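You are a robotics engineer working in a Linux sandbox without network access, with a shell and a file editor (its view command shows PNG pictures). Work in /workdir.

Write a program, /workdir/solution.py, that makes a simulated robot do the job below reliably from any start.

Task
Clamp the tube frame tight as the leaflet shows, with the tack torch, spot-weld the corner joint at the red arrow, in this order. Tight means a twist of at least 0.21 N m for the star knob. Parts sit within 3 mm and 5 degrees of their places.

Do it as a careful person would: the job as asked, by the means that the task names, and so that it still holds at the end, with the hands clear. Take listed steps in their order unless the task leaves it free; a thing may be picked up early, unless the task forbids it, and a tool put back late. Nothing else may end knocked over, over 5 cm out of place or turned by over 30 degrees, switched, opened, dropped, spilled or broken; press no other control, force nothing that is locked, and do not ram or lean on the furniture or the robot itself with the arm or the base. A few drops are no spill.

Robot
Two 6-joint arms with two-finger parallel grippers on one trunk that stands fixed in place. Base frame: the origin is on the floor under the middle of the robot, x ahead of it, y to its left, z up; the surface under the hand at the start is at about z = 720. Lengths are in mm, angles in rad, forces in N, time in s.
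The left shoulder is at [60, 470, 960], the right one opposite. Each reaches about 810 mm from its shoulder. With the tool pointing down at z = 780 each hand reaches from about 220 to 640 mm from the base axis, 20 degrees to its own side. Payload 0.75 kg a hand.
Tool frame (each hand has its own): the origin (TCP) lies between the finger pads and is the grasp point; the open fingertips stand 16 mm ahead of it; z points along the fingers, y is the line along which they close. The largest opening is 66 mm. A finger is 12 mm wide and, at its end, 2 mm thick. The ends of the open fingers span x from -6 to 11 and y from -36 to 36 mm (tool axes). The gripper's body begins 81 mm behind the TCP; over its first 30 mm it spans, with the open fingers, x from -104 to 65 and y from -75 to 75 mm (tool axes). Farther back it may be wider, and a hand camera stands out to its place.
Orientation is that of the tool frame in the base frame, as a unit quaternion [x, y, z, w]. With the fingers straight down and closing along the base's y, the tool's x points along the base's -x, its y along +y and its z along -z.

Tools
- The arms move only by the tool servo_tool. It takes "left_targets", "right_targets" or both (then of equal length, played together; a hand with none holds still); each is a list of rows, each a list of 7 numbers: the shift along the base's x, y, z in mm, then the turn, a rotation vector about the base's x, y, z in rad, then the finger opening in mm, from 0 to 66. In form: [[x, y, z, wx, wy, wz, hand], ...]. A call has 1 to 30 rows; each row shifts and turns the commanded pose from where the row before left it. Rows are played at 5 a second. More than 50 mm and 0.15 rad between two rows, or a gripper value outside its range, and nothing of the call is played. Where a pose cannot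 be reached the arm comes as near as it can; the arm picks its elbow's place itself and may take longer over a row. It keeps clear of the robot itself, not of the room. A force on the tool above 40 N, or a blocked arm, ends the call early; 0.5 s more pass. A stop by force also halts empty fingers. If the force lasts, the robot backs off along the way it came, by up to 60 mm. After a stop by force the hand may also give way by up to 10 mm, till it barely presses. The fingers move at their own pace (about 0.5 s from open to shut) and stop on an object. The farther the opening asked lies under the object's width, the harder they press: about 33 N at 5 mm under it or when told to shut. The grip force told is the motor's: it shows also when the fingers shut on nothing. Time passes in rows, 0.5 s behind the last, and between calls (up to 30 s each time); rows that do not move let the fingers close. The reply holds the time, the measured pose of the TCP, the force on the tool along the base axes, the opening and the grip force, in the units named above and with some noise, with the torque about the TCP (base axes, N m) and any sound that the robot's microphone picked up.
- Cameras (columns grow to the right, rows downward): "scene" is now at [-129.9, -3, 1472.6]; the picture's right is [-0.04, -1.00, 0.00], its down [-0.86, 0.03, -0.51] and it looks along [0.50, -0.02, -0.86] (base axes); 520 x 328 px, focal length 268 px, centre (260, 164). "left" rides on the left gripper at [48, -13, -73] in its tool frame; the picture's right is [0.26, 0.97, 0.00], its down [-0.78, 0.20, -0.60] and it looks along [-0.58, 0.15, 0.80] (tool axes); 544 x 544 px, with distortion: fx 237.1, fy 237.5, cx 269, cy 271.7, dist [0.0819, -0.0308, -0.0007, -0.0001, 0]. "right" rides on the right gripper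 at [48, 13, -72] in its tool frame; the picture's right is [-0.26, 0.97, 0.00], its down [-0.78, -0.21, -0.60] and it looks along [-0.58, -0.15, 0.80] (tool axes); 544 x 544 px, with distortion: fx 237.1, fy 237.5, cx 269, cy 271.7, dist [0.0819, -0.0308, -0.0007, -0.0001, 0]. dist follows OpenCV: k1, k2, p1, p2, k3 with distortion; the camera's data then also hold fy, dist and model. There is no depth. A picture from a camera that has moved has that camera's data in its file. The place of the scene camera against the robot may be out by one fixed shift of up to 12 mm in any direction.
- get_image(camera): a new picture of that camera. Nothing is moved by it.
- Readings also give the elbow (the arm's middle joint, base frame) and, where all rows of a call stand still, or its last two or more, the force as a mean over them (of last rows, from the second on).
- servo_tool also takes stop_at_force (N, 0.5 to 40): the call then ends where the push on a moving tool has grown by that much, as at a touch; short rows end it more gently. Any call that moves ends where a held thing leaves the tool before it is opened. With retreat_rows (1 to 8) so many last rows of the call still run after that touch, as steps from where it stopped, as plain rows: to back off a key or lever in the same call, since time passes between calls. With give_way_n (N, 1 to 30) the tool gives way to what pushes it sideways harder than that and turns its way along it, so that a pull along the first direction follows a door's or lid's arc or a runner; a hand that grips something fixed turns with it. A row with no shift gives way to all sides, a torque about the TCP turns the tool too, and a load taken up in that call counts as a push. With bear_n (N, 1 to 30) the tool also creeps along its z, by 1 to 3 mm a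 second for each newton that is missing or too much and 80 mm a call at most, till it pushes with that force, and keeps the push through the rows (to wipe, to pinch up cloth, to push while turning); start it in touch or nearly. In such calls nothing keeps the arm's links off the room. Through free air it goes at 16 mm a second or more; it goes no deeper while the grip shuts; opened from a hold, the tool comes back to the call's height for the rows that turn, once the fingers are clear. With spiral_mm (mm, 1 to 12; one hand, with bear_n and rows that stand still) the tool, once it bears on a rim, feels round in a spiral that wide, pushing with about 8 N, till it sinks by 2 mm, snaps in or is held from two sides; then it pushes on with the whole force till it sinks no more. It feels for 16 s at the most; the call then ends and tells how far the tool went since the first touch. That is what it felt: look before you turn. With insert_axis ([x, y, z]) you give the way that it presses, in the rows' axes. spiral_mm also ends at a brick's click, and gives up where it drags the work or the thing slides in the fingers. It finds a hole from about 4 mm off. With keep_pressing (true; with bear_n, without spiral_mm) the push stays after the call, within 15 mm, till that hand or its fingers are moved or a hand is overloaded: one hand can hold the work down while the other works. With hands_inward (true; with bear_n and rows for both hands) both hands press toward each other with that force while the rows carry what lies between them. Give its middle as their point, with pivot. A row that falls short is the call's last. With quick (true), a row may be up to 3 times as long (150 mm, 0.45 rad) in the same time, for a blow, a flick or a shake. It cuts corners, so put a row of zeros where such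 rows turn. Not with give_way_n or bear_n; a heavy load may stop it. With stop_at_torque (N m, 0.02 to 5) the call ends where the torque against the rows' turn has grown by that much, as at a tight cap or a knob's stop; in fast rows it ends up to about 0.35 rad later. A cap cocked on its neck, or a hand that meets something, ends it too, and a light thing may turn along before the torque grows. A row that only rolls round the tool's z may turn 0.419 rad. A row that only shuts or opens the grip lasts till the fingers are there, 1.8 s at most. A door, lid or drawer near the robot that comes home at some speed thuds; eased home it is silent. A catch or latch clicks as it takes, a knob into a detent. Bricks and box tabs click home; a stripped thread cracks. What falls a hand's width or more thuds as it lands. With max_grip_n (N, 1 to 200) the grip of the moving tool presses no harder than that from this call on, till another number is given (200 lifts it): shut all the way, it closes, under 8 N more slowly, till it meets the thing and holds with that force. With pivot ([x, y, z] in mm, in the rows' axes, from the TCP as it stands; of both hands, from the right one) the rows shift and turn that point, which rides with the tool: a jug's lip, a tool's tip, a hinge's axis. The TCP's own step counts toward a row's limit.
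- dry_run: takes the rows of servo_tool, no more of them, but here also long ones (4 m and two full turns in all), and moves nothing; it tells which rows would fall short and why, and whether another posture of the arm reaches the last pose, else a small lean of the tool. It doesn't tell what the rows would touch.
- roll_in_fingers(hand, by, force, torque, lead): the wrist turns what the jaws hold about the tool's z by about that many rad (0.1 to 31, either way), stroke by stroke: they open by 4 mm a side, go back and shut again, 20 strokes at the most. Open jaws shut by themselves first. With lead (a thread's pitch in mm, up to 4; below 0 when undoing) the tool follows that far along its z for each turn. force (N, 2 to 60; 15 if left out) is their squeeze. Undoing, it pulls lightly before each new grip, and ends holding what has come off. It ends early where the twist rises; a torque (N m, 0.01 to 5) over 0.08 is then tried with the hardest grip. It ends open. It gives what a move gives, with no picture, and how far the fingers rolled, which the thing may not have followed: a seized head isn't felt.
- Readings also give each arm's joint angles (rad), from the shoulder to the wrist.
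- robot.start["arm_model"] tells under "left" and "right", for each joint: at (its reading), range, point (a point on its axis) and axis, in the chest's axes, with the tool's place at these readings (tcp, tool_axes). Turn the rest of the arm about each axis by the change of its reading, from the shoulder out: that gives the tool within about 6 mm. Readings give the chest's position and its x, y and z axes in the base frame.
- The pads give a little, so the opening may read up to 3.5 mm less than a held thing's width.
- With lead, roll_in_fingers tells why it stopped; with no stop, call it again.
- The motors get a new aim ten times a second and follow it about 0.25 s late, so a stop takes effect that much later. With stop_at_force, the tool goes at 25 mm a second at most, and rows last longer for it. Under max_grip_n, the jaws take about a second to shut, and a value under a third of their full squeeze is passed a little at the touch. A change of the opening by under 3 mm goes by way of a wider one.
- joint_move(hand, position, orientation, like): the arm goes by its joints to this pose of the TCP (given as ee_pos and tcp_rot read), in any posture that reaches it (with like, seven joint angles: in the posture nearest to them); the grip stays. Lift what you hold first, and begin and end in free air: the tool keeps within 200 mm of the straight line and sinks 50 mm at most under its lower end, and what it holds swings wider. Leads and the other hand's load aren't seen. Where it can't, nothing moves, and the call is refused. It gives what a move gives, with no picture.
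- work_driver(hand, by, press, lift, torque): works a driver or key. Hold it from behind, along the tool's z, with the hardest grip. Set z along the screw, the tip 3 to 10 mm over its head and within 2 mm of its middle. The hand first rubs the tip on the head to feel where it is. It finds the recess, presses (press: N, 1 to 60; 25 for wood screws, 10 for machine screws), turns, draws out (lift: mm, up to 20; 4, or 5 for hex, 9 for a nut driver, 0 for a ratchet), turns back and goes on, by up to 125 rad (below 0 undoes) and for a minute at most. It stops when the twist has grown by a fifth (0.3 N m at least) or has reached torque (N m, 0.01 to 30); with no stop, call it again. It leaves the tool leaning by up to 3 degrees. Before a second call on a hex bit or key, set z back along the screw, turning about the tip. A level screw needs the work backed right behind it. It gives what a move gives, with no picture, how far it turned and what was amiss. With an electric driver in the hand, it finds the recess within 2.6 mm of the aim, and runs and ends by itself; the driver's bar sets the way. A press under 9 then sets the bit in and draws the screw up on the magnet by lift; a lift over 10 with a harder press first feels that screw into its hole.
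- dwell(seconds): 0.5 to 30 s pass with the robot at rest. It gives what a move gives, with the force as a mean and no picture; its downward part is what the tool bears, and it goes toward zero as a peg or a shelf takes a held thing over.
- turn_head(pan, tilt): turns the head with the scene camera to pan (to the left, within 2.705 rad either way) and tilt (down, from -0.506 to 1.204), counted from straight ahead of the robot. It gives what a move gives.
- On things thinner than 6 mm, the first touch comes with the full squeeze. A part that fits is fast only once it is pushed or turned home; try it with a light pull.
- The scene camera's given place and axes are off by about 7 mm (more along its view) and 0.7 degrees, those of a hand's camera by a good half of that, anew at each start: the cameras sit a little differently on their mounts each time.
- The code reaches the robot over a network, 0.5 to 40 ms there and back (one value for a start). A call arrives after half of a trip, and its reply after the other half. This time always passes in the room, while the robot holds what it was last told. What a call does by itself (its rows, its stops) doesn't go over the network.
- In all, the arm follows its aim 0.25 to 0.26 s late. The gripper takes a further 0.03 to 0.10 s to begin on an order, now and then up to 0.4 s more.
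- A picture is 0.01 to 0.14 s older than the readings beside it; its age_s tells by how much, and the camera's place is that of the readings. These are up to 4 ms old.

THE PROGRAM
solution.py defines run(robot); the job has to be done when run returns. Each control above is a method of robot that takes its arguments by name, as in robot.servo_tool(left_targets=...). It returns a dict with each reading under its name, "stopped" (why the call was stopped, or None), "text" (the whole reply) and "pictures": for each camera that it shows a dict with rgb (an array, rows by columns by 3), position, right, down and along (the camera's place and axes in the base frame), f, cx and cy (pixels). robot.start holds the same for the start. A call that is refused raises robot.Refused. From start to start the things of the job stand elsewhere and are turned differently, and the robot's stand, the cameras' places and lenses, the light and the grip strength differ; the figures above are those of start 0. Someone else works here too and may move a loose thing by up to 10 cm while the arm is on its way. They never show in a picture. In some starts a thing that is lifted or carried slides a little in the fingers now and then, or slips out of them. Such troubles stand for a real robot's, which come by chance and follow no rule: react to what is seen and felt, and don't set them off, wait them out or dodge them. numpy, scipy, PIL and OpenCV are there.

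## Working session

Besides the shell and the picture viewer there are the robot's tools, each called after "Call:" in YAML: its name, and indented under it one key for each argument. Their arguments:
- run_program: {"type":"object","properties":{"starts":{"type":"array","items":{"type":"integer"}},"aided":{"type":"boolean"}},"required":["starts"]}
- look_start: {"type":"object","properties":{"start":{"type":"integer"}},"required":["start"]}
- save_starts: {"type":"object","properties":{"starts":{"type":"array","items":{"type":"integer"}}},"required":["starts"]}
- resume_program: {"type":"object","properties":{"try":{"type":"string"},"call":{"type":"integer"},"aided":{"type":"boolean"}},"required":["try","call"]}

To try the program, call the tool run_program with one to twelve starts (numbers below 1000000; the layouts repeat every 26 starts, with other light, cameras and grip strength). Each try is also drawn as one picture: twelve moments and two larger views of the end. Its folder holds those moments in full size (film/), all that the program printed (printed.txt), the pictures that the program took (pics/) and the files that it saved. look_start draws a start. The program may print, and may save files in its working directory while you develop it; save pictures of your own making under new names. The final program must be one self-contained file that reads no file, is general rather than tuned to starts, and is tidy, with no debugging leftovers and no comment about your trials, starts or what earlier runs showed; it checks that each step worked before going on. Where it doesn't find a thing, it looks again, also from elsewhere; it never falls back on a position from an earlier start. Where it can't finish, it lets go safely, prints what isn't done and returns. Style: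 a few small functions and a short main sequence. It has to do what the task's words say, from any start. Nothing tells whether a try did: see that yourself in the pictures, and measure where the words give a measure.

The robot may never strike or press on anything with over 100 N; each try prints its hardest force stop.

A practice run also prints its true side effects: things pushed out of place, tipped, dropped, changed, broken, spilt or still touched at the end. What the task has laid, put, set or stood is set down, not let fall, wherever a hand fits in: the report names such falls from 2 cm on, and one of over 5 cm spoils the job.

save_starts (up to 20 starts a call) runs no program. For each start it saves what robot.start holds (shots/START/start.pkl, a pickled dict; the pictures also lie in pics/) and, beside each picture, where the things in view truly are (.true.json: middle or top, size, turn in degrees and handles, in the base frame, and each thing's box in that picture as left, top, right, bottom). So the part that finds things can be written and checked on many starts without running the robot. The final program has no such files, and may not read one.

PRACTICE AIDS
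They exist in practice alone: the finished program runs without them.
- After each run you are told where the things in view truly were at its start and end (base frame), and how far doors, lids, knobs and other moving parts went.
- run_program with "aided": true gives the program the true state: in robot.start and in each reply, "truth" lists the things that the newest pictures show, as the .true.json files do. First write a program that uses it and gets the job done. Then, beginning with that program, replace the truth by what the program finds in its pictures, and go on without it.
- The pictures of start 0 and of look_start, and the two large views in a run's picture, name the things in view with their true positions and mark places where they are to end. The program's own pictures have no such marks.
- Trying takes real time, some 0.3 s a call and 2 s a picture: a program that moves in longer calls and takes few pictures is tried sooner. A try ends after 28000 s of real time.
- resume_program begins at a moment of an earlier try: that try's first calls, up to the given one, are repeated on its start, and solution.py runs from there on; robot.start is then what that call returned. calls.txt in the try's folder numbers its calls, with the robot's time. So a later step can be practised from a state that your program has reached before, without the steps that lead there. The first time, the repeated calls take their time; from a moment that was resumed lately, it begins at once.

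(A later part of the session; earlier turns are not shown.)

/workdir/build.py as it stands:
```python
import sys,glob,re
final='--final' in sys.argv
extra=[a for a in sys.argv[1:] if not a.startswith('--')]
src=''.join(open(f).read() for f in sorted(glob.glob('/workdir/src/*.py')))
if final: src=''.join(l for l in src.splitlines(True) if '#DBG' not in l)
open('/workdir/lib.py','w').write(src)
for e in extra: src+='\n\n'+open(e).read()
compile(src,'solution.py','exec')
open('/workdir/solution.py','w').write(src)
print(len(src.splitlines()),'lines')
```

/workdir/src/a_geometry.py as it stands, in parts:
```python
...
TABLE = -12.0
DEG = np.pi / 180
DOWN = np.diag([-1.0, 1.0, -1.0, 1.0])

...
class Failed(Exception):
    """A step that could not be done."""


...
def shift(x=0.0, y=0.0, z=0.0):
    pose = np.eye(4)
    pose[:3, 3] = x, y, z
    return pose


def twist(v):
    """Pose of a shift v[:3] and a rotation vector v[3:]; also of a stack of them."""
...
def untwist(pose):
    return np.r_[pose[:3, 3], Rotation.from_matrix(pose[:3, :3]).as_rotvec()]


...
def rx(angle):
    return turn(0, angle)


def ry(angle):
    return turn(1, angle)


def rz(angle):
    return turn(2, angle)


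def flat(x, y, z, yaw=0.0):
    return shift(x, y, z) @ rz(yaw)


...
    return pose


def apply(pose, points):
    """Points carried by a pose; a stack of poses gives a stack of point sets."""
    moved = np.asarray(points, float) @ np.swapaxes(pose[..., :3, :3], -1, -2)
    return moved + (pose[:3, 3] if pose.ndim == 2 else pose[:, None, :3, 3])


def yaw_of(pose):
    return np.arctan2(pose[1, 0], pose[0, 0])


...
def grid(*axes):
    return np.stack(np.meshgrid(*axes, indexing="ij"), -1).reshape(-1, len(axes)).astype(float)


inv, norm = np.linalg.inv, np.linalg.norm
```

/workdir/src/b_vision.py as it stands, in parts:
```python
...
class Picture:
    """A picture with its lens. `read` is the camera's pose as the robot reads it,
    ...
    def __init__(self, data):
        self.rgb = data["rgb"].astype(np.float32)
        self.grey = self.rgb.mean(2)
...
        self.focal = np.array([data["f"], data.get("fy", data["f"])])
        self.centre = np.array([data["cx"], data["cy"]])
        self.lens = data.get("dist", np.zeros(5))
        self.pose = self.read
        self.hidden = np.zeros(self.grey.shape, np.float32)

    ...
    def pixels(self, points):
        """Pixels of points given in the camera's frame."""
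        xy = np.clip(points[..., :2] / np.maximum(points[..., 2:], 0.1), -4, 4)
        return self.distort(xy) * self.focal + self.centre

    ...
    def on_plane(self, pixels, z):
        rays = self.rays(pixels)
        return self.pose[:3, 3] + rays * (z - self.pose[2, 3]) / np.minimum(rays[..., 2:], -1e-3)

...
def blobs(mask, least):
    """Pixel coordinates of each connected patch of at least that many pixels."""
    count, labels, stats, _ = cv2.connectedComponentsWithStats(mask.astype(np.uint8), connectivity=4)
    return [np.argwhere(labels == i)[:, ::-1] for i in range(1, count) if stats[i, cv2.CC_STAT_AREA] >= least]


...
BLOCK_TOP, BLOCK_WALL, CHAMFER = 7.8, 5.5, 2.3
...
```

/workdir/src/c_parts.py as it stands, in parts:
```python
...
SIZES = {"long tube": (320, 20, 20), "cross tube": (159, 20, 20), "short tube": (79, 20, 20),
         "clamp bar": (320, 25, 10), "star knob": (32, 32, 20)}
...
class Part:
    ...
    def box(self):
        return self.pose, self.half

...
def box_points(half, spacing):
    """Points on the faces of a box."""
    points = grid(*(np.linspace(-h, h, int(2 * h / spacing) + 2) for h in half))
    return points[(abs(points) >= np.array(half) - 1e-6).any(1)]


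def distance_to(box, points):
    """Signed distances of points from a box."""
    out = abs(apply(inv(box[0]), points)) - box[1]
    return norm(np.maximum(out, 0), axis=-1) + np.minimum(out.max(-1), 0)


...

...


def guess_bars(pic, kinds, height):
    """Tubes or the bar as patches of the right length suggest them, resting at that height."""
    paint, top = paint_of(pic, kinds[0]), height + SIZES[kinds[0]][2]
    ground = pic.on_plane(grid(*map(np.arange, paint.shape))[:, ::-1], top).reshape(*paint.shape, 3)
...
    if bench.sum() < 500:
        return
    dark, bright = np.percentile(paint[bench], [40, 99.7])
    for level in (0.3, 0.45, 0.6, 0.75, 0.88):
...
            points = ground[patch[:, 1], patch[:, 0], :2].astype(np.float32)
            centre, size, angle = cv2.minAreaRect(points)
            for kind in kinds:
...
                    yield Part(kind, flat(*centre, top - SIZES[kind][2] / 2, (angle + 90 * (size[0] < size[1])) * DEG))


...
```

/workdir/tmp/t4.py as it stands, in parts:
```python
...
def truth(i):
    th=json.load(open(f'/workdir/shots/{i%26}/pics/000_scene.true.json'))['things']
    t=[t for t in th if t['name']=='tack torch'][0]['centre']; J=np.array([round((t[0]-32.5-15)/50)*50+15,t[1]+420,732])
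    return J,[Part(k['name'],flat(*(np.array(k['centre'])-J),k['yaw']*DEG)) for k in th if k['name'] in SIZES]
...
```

```bash
cd /workdir && cat > src/d_arm.py <<'EOF'


# ---------------------------------------------------------------- arms

UPPER_ARM, BEND, FOREARM, HAND = 305.85, 0.196, 300.0, 199.8
REACH, OPEN = 598.0, 66.0
FRICTION = np.array([2.0, 19, 5.5, 2.0, 3.5, 2.5]) / 1000
SAG = np.array([0, -28, -5, 0, 0, 0]) / 1000
CALIBRATION_PRIOR = np.array([15] * 3 + [0.02] * 3 + [0.04] * 6 + [4] * 3 + [0.007] * 3)
FINGERTIP = shift(2, 0, 16)
FINGER = np.array([(16, -4, 8, 0, 2), (-35, -27, 30, 2, 23), (-55, -27, 30, 3, 25), (-70, -22, 22, 3, 27)])
HAND_BODY = np.concatenate([box_points(half, spacing) + centre for centre, half, spacing in (
    ((0, 0, -86), (23, 76, 14), 12), ((53, 0, -81), (11, 22, 11), 8),
    ((-86, 0, -116), (27, 23, 22), 12), ((0, 0, -165), (38, 38, 60), 25))])
FINGER_POINTS = np.array([(x, y, z) for z, x0, x1, y0, y1 in np.array(
    [np.interp(np.arange(-16, 71, 5), -FINGER[:, 0], column) for column in FINGER.T]).T
    for x in np.linspace(x0, x1, int((x1 - x0) / 7) + 2) for y in (y0, y1)])


def finger(side, width):
    """Points on one finger, in the tool's frame."""
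    return (FINGER_POINTS + [0, width / 2, 0]) * [1, side, 1]


def hand_points(width):
    return np.concatenate([finger(-1, width), finger(1, width), HAND_BODY])


def wrist_of(pose):
    return pose[:3, 3] - HAND * pose[:3, 2]


def line(start, goal, pace):
    """Poses from after one pose straight up to another, `pace` mm apart at most."""
    way, spin = goal[:3, 3] - start[:3, 3], untwist(inv(start) @ goal)[3:]
    count = int(max(norm(way), 200 * norm(spin)) / pace) + 1
    return [shift(*u * way) @ start @ twist([0, 0, 0, *u * spin]) for u in np.arange(1, count + 1) / count]


class Arm:
    """One arm. Its joints stick within a band about their aim, which every move makes up for;
    its true pose differs from the read one by a model that is fitted to views of the jig."""

    def __init__(self, robot, side, base):
        self.robot, self.side, self.sign = robot, side, -1 if side == "left" else 1
        self.shoulder = np.add(robot.start["arm_model"][side]["point"][1], robot.start["chest position"])
        self.base = self.fitted_base = self.rough_base = base
        self.offsets, self.views = np.zeros(6), []
        self.mount = self.read_mount = self.nominal_mount()
        self.grip, self.load, self.hold = OPEN, None, None
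        self.note(robot.start)
        self.anchor()

    def nominal_mount(self):
        right, along = np.array([-0.2564 * self.sign, 0.9666, 0]), np.array([-0.5769, -0.153 * self.sign, 0.8024])
        return frame((48.3, 13 * self.sign, -71.8), right, np.cross(along, right), along)

    def forward(self, q):
        """The tool's pose in the robot's frame as these joint readings tell it."""
        s = self.sign
        return (shift(*self.shoulder) @ rz(s * q[0]) @ ry(q[1] + BEND) @ shift(z=UPPER_ARM) @ ry(q[2] - BEND)
                @ shift(z=FOREARM) @ rz(s * q[3]) @ ry(q[4]) @ rz(s * q[5]) @ shift(z=HAND))

    def backward(self, pose):
        w = wrist_of(pose) - self.shoulder
        fold = np.arccos(np.clip((w @ w - UPPER_ARM ** 2 - FOREARM ** 2) / (2 * UPPER_ARM * FOREARM), -1, 0.98))
        lean = np.arctan2(norm(w[:2]), w[2]) - np.arctan2(FOREARM * np.sin(fold), UPPER_ARM + FOREARM * np.cos(fold))
        heading = np.arctan2(w[1], w[0])
        m = ry(-lean - fold) @ rz(-heading) @ pose
        return np.array([self.sign * heading, lean - BEND, fold + BEND, self.sign * np.arctan2(m[1, 2], m[0, 2]),
                         np.arccos(np.clip(m[2, 2], -1, 1)), self.sign * np.arctan2(m[2, 1], -m[2, 0])])

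    def pose_at(self, q):
        return self.base @ self.forward(q + self.offsets)

    def joints_for(self, pose):
        return self.backward(inv(self.base) @ pose) - self.offsets

    @property
    def pose(self):
        return self.pose_at(self.q)

    @property
    def root(self):
        return apply(self.base, self.shoulder)

    def spare_reach(self, pose):
        """By how many mm the arm could reach farther than this pose; below 0 if it cannot take it."""
        distance = norm(wrist_of(pose) - self.root)
        if not 200 < distance < REACH + 4:
            return -1.0
        q = self.joints_for(pose)
        if abs(q[3]) > 1.5 or not 0.25 < q[4] < 2.1 or abs(q[5]) > 2.92:
            return -1.0
        return min(REACH - distance, REACH - norm(wrist_of(self.forward(q)) - self.shoulder))

    def note(self, reply):
        self.reply, self.width = reply, reply[self.side + "_grip_width"]
        read = shift(*reply[self.side + "_ee_pos"])
        read[:3, :3] = Rotation.from_quat(reply[self.side + "_tcp_rot"]).as_matrix()
        self.q = self.backward(read)
        self.twist = float(np.dot(reply[self.side + "_ft_torque"], read[:3, 2]))
        if self.load:
            self.load.pose = self.pose @ self.hold

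    def anchor(self, aim=None):
        """Starts afresh from where the arm is; the robot's own aim is known only if it is given."""
        self.aim = self.forward(self.q) if aim is None else aim
        self.target, self.farthest, self.way, self.bias = self.q, self.q, np.zeros(6), SAG

    def rows_to(self, q):
        aim = self.forward(q + self.bias + FRICTION * self.way)
        step = np.r_[aim[:3, 3] - self.aim[:3, 3], untwist(aim @ inv(self.aim))[3:]]
        count = int(max(norm(step[:3]) / 48, norm(step[3:]) / 0.145)) + 1
        self.aim, self.target = aim, q
        return [[*step / count, self.grip]] * count

    def send(self, rows, **options):
        """Plays rows. Gives True unless they were cut short."""
        for first in range(0, len(rows), 30):
            targets = [[float(v) for v in row] for row in rows[first:first + 30]]
            self.note(self.robot.servo_tool(**{self.side + "_targets": targets}, **options))
            if self.reply["stopped"] or "out of reach" in self.reply["text"]:
                log("cut short", self.side, self.reply["stopped"], self.reply["text"].split("\n")[0])  #DBG
                self.anchor()
                return False
        return True

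    def play(self, joints, free=True, **options):
        """Goes through rows of joint values. In free air, what is left of the error is learnt."""
        rows = []
        for q in joints:
            turned = np.where(abs(q - self.farthest) > 0.0012, np.sign(q - self.farthest), self.way)
            self.farthest = np.where(turned * (q - self.farthest) > 0, q, self.farthest)
            shoulder_turned, self.way = turned[1] != self.way[1], turned
            if shoulder_turned:
                rows += self.rows_to(self.target)
            rows += self.rows_to(q)
        done = self.send(rows + [[0] * 6 + [self.grip]] * free, **options)
        if done and free:
            self.bias = SAG + np.clip(self.bias + 0.8 * (self.target - self.q) - SAG, -0.06, 0.06)
        return done

    def go(self, *goals, pace=12.0, **options):
        """Moves in straight lines through world poses at `pace` mm a row."""
        poses = [self.pose_at(self.target)]
        for goal in goals:
            poses += line(poses[-1], goal, pace)
        return self.play([self.joints_for(pose) for pose in poses[1:]], **options)

    def settle(self, goal, tolerance=1.2):
        for _ in range(4):
            if not self.go(goal) or norm(self.pose[:3, 3] - goal[:3, 3]) < tolerance:
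                return

    def set_grip(self, width, rows=4, **options):
        self.grip = float(np.clip(width, 0, OPEN))
        return self.send([[0] * 6 + [self.grip]] * rows, **options)

    def wait(self, seconds):
        self.note(self.robot.dwell(seconds=seconds))

    def jump(self, pose):
        """Moves by the robot's own planner, after which its aim is known."""
        aim = self.forward(self.joints_for(pose) + SAG)
        self.note(self.robot.joint_move(hand=self.side, position=aim[:3, 3].tolist(),
                                        orientation=Rotation.from_matrix(aim[:3, :3]).as_quat().tolist()))
        self.anchor(aim)

    def picture(self):
        pic = Picture(self.robot.get_image(camera=self.side)["pictures"][self.side])
        self.q = self.backward(pic.read @ inv(self.read_mount))
        pic.pose = self.pose @ self.mount
        for side in (-1, 1):
            points = apply(inv(self.mount), finger(side, self.width))
            for near in (points[:len(points) // 2], points[len(points) // 3:]):
                hull = cv2.convexHull(pic.pixels(near[near[:, 2] > 5]).round().astype(np.int32))
                cv2.fillConvexPoly(pic.hidden, hull, 1.0)
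        pic.hidden = cv2.dilate(pic.hidden, np.ones((5, 5)))
        return pic

    def calibrate(self, pic, spread):
        """Adds a view of the jig, and fits base, joint offsets and camera mount to all views."""
        def errors(y):
            x = y * CALIBRATION_PRIOR
            self.base, self.offsets = twist(x[:6]) @ self.rough_base, x[6:12]
            self.mount = self.read_mount @ twist(x[12:])
            return np.concatenate([weight @ untwist(inv(pose) @ self.pose_at(q) @ self.mount)
                                   for q, pose, weight in self.views] + [y])

        noise = spread + np.diag([0.5] * 3 + [0.0018] * 3) ** 2
        self.views.append((self.q, pic.pose, np.linalg.cholesky(inv(noise)).T))
        errors(least_squares(errors, np.zeros(18), loss="soft_l1", f_scale=2.0).x)
        self.fitted_base = self.base
EOF
python3 - <<'EOF'
s=open('/workdir/src/a_geometry.py').read()
s=s.replace('''def apply(pose, points):''','''def frame(origin, *axes):
    pose = shift(*origin)
    pose[:3, :3] = Rotation.from_matrix(np.array(axes).T).as_matrix()
    return pose


def apply(pose, points):''')
s=s.replace('''class Failed(Exception):''','''def log(*a):  #DBG
    print(CELL.robot.stamp() if CELL else "", *a, file=LOG, flush=True)  #DBG
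CELL, LOG = None, None  #DBG
np.set_printoptions(precision=2, suppress=True, linewidth=200)  #DBG
class Failed(Exception):''')
open('/workdir/src/a_geometry.py','w').write(s)
s=open('/workdir/src/b_vision.py').read()
s=s.replace('''        self.read = shift(*data["position"])
        self.read[:3, :3] = Rotation.from_matrix(np.array([data[k] for k in ("right", "down", "along")]).T).as_matrix()
''','''        self.read = frame(*(data[key] for key in ("position", "right", "down", "along")))
''')
open('/workdir/src/b_vision.py','w').write(s)
s=open('/workdir/src/c_parts.py').read()
old=s[s.index("    ground = pic.on_plane(grid("):s.index("            for kind in kinds:")]
new='''    ground = pic.on_plane(grid(*map(np.arange, paint.shape))[:, ::-1], top).reshape(*paint.shape, 3)
    bench = on_bench(ground) & (pic.hidden == 0)
    if bench.sum() < 500:
        return
    dark, bright = np.percentile(paint[bench], [40, 99.7])
    for level in (0.3, 0.45, 0.6, 0.75, 0.88):
        for patch in blobs((pic.hidden == 0) & (paint > dark + level * max(bright - dark, 40)), 25):
            points = ground[patch[:, 1], patch[:, 0], :2].astype(np.float32)
            centre, size, angle = cv2.minAreaRect(points)
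'''
s=s.replace(old,new).replace("if -18 < max(size) - SIZES[kind][0] < 30 and 8 < min(size) < 50:","if on_bench(np.array(centre)) and -18 < max(size) - SIZES[kind][0] < 30 and 8 < min(size) < 50:")
s=s.replace('''def guess_bars(''','''def on_bench(points):
    """Which points lie on the bench, in front of the leaflet and the welder."""
    x, y = points[..., 0], points[..., 1]
    return (x > -205) & (x < np.where(y > 30, 265, 335)) & (abs(y) < 620)


def guess_bars(''')
open('/workdir/src/c_parts.py','w').write(s)
EOF
cat > src/e_plan.py <<'EOF'


# ---------------------------------------------------------------- planning

def span(x0, x1, y0, y1, z0, z1):
    """The box between these bounds."""
    return shift((x0 + x1) / 2, (y0 + y1) / 2, (z0 + z1) / 2), np.array([x1 - x0, y1 - y0, z1 - z0]) / 2


STUD_TOP = 40.0
STUDS = [span(-4, 4, y - 4, y + 4, 0, STUD_TOP) for y in (-100, 100)]
GROUND = [span(-195, 530, -615, 615, -60, TABLE), span(-135, 135, -190, 190, TABLE, 0),
          span(-113.5, 113.5, -173.5, 173.5, TABLE, BLOCK_TOP)]
SURROUNDINGS = [span(272, 500, 50, 490, TABLE, 400), span(335, 600, -620, -290, TABLE, 400),
                span(520, 700, -900, 900, TABLE, 900), span(148, 210, 32, 104, TABLE, 30), span(173, 197, 58, 82, 30, 40)]
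STAND = [span(-13, 131, -452, -388, TABLE, -5), *(span(x - 6, x + 6, -448, -392, TABLE, 88) for x in (10, 110))]
TORCH = [span(-25, 168, -437, -403, 64, 110), span(-72, -25, -427, -413, 80, 99),
         (shift(-81, -420, 54) @ ry(-57 * DEG), np.array([38, 9, 9]))]
GRIP_DEPTH = {"clamp bar": 8.0, "star knob": 12.0}
FINGER_GAP, HOVER = 4.0, 28.0


def clearance(points, boxes):
    """The least distance between the points and the boxes."""
    low, high = points.min(0), points.max(0)
    near = [box for box in boxes
            if (abs(box[0][:3, 3] - (low + high) / 2) < (high - low) / 2 + abs(box[0][:3, :3]) @ box[1] + 30).all()]
    return min([30.0] + [distance_to(box, points).min() for box in near])


def grasps(part):
    """Ways to hold a part by its top: (cost, the tool's pose in the part's frame). The hand leans along it."""
    length, _, top = part.half
    offsets = {160: (0, 25, 50, 70, 90, 110), 79.5: (0, 20, 40, 55), 39.5: (0, 12, 24), 16: (0,)}[length]
    for offset in sorted({*offsets, *(-o for o in offsets)}):
        for lean in (-36, -28, -20, -10, 0, 12, 24, 33, 40, 47):
            depth = GRIP_DEPTH.get(part.kind, 11.0) - 6 * abs(np.sin(lean * DEG))
            cost = (offset / 45) ** 2 * (1 + length / 160) + ((lean + 5) / 24) ** 2
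            yield cost, shift(offset, 0, top - depth) @ ry(-lean * DEG) @ DOWN @ inv(FINGERTIP)


def equal_poses(part, pose):
    """The poses that the part's symmetry makes the same."""
    count = 24 if part.kind == "star knob" else 2
    return [(0.0, pose @ rz(2 * np.pi * k / count)) for k in range(count)]


def skewed_poses(part, pose):
    """Also poses a little off, into which the shutting fingers turn the part."""
    poses = equal_poses(part, pose)
    if part.kind == "star knob":
        return poses
    yaws = (0, -15, 15, -30, 30) if part.half[0] < 100 else (0,)
    return [(cost + (roll / 6) ** 2 + (yaw / 9) ** 2, p @ rz(yaw * DEG) @ rx(roll * DEG))
            for cost, p in poses for roll in (0, -9, 9, -18, 18) for yaw in yaws]


def opening_for(part, grasp):
    """The opening with which the fingers pass a part, from the tool's pose in the part's frame."""
    if part.kind == "star knob":
        return 2 * (part.half[1] + FINGER_GAP)
    along, _, up = abs(grasp[:3, 1])
    return 2 * (part.half[1] + FINGER_GAP) + 45 * along + 22 * up


class Stop:
    """How a hand takes or leaves a part: the tool's pose there and the shift by which it comes and goes."""

    def __init__(self, cost, tool, away, opening):
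        self.cost, self.tool, self.away, self.opening = cost, tool, away, opening


def best_stop(arm, part, grasp, poses, at, boxes, sweep=(0,)):
    """The best stop for this grasp at one of the poses of a part that lies `at`; None if there is none.
    `sweep` gives the turns about the vertical that the hand must be able to make there."""
    best = Stop(np.inf, None, None, None)
    for cost, pose in sorted(poses, key=lambda item: item[0]):
        tool = pose @ grasp
        if cost > best.cost or norm(wrist_of(tool) - arm.root) > REACH:
            continue
        tools = [pose @ rz(angle) @ grasp for angle in sweep]
        spare = min(arm.spare_reach(shift(z=z) @ t) for t in tools for z in (0, HOVER))
        cost += 6 * np.exp(-spare / 8) + 0.15 * abs(arm.joints_for(tool)[5])
        if spare < 0 or cost > best.cost:
            continue
        opening = opening_for(part, inv(at) @ tool)
        hand = hand_points(opening)
        room = min(clearance(apply(t, hand), boxes) for t in tools)
        load = apply(at, box_points(part.half, 8)) if part.kind == "star knob" else np.zeros((0, 3))
        for extra, away in enumerate((np.array([0, 0, HOVER]), -2 * HOVER * tool[:3, 2] * [1, 1, 0.35])):
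            swept = np.concatenate([np.r_[apply(tool, hand), load] + u * away for u in (0.4, 0.7, 1.0, 1.6)])
            free = min(room, clearance(swept, boxes)) if room > 0 else -1
            total = cost + extra + 12 * np.exp(-free / 2.5)
            if free > 0 and total < best.cost and arm.spare_reach(shift(*away) @ tool) >= 0:
                best = Stop(total, tool, away, opening)
            if free >= min(room, 8):
                break
    return best if best.cost < np.inf else None


class Leg:
    """One carry: an arm takes the part with a grasp and leaves it at a pose."""

    def __init__(self, arm, grasp, take, leave, cost):
        self.arm, self.grasp, self.take, self.leave, self.cost = arm, grasp, take, leave, cost


def plan_leg(arms, part, goal, rests, boxes):
    """The first carry on the cheapest way to the goal: straight there, or to one of the rests,
    where the part can be taken anew. Gives it and whether it ends at the goal."""
    sweep = (0, -STROKE / 2, STROKE / 2) if part.kind == "star knob" else (0,)
    ways = []
    for arm, (cost, grasp) in itertools.product(arms, grasps(part)):
        take = best_stop(arm, part, grasp, skewed_poses(part, part.pose), part.pose, boxes)
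        leave = best_stop(arm, part, grasp, equal_poses(part, goal), goal, boxes, sweep)
        ways.append((arm, grasp, cost, take, leave))
    plans = [(Leg(arm, grasp, take, leave, 2 * cost + take.cost + leave.cost), True)
             for arm, grasp, cost, take, leave in ways if take and leave]
    for rest in rests if not plans or min(leg.cost for leg, _ in plans) > REGRASP_COST else ():
        first, second = [], []
        for arm, grasp, cost, take, leave in ways:
            stop = best_stop(arm, part, grasp, equal_poses(part, rest), rest, boxes) if take or leave else None
            if stop and take:
                first.append(Leg(arm, grasp, take, stop, cost + take.cost + stop.cost))
            if stop and leave:
                second.append(2 * cost + stop.cost + leave.cost)
        if first and second:
            leg = min(first, key=lambda leg: leg.cost)
            leg.cost += min(second) + REGRASP_COST
            plans.append((leg, False))
    if not plans:
        raise Failed(f"no arm can bring the {part.kind} to its place")
    return min(plans, key=lambda plan: plan[0].cost)


STROKE, REGRASP_COST = np.pi / 3, 7.0
EOF
cat > tmp/t7.py <<'EOF'
import sys,time; sys.path.insert(0,'/workdir'); sys.path.insert(0,'/workdir/tmp')
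from ld import *
from t4 import truth
class R: pass
SL=[("long tube",-90,0,90),("long tube",90,0,90)]+[("cross tube",0,y,0) for y in(-150,-50,50,150)]+[("short tube",x,y,90) for y in(100,0,-100) for x in(35,-35)]
def desc(leg):
    tip=(leg.grasp@FINGERTIP); return f"{leg.arm.side[0]} s={tip[0,3]:.0f} lean={np.arcsin(leg.grasp[0,2])/DEG:.0f} c={leg.cost:.1f}({leg.take.cost:.1f},{leg.leave.cost:.1f})"
for i in map(int,sys.argv[1:]):
    r=R(); r.start=pickle.load(open(f'/workdir/shots/{i}/start.pkl','rb'))
    J,parts=truth(i); base=shift(*-J); arms=[Arm(r,s,base) for s in('left','right')]
    plat=(base@shift(0,0,600),np.array([195,610,235.]))
    out=[];t0=time.time()
    for kind,x,y,yaw,z in [(*s,10) for s in SL]+[("clamp bar",0,0,90,25),("star knob",0,100,0,50),("star knob",0,-100,0,50)]:
        c=[p for p in parts if p.kind==kind and p.slot is None]
        if not c: continue
        part=min(c,key=lambda p:norm(p.pose[:2,3]-[x,y])); goal=flat(x,y,z,yaw*DEG)
        boxes=GROUND+STUDS+SURROUNDINGS+STAND+TORCH+[plat]+[p.box for p in parts if p is not part]
        rests=[flat(-90,yy,20+part.half[2],np.pi/2) for yy in((-50,0,50) if part.half[0]>50 else(-50,50))] if (x,y)!=(-90,0) else []
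        s=''
        try:
            for k in range(3):
                leg,fin=plan_leg(arms,part,goal,rests,boxes); s+=' > '+desc(leg); part.pose=leg.leave.tool@inv(leg.grasp)
                if fin: break
            if leg.cost>12 or k>0 and 'c=' in s and max(float(t.split('(')[0]) for t in s.split('c=')[1:])>20: out.append(f'   {kind} {x},{y}{s}')
        except Failed as e: out.append(f'   FAIL {kind} {x},{y} at {part.pose[:2,3]} {yaw_of(part.pose)/DEG:.0f}')
        part.pose=goal; part.slot=1
    print(i,J,round(time.time()-t0),'s'); print('\n'.join(out))
EOF
python3 build.py && timeout 500 python3 tmp/t7.py 0 7
```

```text
757 lines
0 [465. -60. 732.] 31 s
   short tube 35,100 > r s=12 lean=-28 c=13.0(0.5,10.5)
7 [515. -10. 732.] 30 s
   long tube 90,0 > l s=0 lean=0 c=40.1(0.4,0.5) > r s=-70 lean=47 c=32.2(0.5,12.6)
   short tube -35,100 > r s=12 lean=-36 c=15.9(0.5,11.9)
   short tube 35,0 > r s=-12 lean=40 c=17.8(2.1,8.5)
```

```bash
cd /workdir && export OMP_NUM_THREADS=1 OPENBLAS_NUM_THREADS=1 && (python3 tmp/t7.py 1 2 3 4 5 6 8 9 10 11 12 13 > tmp/p1.txt & python3 tmp/t7.py 14 15 16 17 18 19 20 21 22 23 24 25 > tmp/p2.txt; wait); cat tmp/p1.txt tmp/p2.txt | grep -v '^$' | cut -c1-170
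```

```text
1 [415. -10. 732.] 31 s
   short tube 35,100 > r s=12 lean=-36 c=12.2(0.6,8.0)
   short tube 35,-100 > r s=0 lean=0 c=14.3(6.6,7.6)
   short tube -35,-100 > r s=-24 lean=12 c=25.5(16.3,7.6)
   FAIL star knob 0,100 at [-153.  -93.] -55
2 [465.  40. 732.] 30 s
   long tube 90,0 > l s=25 lean=-28 c=12.0(0.6,8.4)
   short tube 35,0 > r s=12 lean=-36 c=15.6(4.0,8.1)
3 [465. -10. 732.] 33 s
   long tube 90,0 > l s=50 lean=-28 c=18.6(0.5,11.3)
4 [415. -10. 732.] 27 s
   cross tube 0,-150 > l s=55 lean=-20 c=24.9(6.8,0.6) > r s=0 lean=-10 c=7.9(0.3,7.5)
   cross tube 0,-50 > l s=20 lean=-20 c=12.0(0.7,10.0)
   short tube 35,100 > r s=-12 lean=40 c=18.9(4.0,7.8)
5 [465. -10. 732.] 29 s
   long tube 90,0 > l s=50 lean=-28 c=18.5(0.5,11.2)
   cross tube 0,-50 > l s=40 lean=-28 c=15.3(0.6,10.4)
6 [465. -60. 732.] 32 s
   short tube 35,100 > r s=12 lean=-36 c=14.3(2.7,8.1)
   short tube -35,100 > r s=0 lean=-20 c=22.3(13.6,8.0)
8 [415. -10. 732.] 30 s
   long tube -90,0 > l s=0 lean=0 c=12.9(5.3,7.5)
   cross tube 0,-50 > l s=20 lean=-20 c=12.0(0.7,10.0)
   short tube 35,100 > r s=12 lean=-28 c=13.4(0.7,10.7)
   short tube -35,100 > r s=12 lean=-20 c=15.5(6.6,8.0)
9 [515. -60. 732.] 35 s
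   long tube 90,0 > l s=0 lean=12 c=28.4(0.4,0.6) > r s=50 lean=-36 c=20.0(0.5,11.2)
   short tube 35,100 > l s=12 lean=-36 c=14.7(3.3,7.9)
10 [465. -10. 732.] 35 s
   long tube 90,0 > l s=50 lean=-28 c=19.3(1.2,11.3)
   short tube -35,100 > r s=12 lean=-28 c=13.4(3.0,8.3)
   short tube -35,-100 > r s=24 lean=0 c=13.4(5.0,7.5)
11 [415. -10. 732.] 31 s
   short tube 35,100 > r s=12 lean=-28 c=13.7(0.9,10.7)
   star knob 0,-100 > r s=0 lean=47 c=18.0(8.1,0.6)
12 [465.  40. 732.] 38 s
   long tube 90,0 > l s=0 lean=-28 c=13.8(0.7,11.3)
   short tube 35,100 > r s=0 lean=0 c=29.5(13.6,0.5) > l s=-12 lean=0 c=8.4(0.6,7.6)
   short tube -35,100 > l s=-12 lean=-20 c=12.8(4.3,7.5)
   short tube 35,0 > r s=12 lean=-36 c=17.1(5.5,8.1)
13 [415.  40. 732.] 38 s
   short tube -35,100 > r s=12 lean=-28 c=15.1(3.0,10.0)
14 [465. -60. 732.] 32 s
   short tube 35,100 > r s=12 lean=-28 c=13.5(0.9,10.6)
   short tube 35,-100 > r s=12 lean=-28 c=14.0(4.3,7.7)
15 [515. -60. 732.] 34 s
   long tube 90,0 > l s=0 lean=12 c=28.3(0.4,0.5) > r s=50 lean=-36 c=19.9(0.5,11.1)
   short tube 35,100 > r s=-12 lean=12 c=32.7(13.6,0.4) > l s=12 lean=-28 c=11.2(0.5,8.6)
   short tube -35,100 > r s=24 lean=-20 c=16.0(3.8,10.7)
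   short tube 35,-100 > r s=-12 lean=33 c=13.4(0.5,7.7)
16 [415.  40. 732.] 36 s
   short tube -35,-100 > r s=0 lean=12 c=16.9(8.3,7.6)
17 [ 515. -110.  732.] 29 s
   long tube -90,0 > l s=25 lean=-28 c=12.2(0.6,8.5)
   long tube 90,0 > l s=0 lean=-28 c=22.9(0.6,0.6) > r s=25 lean=-36 c=13.8(0.4,8.8)
   short tube 35,100 > r s=-12 lean=33 c=17.2(1.2,10.8)
   short tube -35,0 > r s=12 lean=-20 c=16.6(7.9,7.7)
18 [515. -60. 732.] 30 s
   long tube 90,0 > l s=0 lean=-10 c=28.2(0.4,0.9) > r s=50 lean=-36 c=19.9(0.5,11.1)
19 [465. -60. 732.] 30 s
   short tube 35,100 > r s=12 lean=-36 c=12.5(0.9,8.1)
20 [ 465. -110.  732.] 36 s
   cross tube 0,50 > l s=20 lean=-36 c=14.3(0.4,10.0)
   short tube 35,100 > r s=12 lean=-20 c=25.3(16.2,8.2)
21 [415. -10. 732.] 28 s
   cross tube 0,-50 > l s=20 lean=-20 c=12.0(0.7,9.9)
   short tube 35,100 > r s=12 lean=-28 c=13.5(0.8,10.7)
22 [415. -10. 732.] 33 s
   short tube -35,-100 > r s=-24 lean=12 c=12.7(3.4,7.6)
23 [465.  40. 732.] 34 s
   short tube 35,0 > r s=-12 lean=33 c=15.2(1.4,8.6)
   short tube -35,-100 > r s=0 lean=0 c=20.3(12.6,7.6)
24 [465.  40. 732.] 33 s
   short tube 35,0 > r s=-12 lean=33 c=14.1(0.3,8.6)
25 [465. -60. 732.] 32 s
   short tube 35,100 > r s=12 lean=-28 c=13.0(0.6,10.5)
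```

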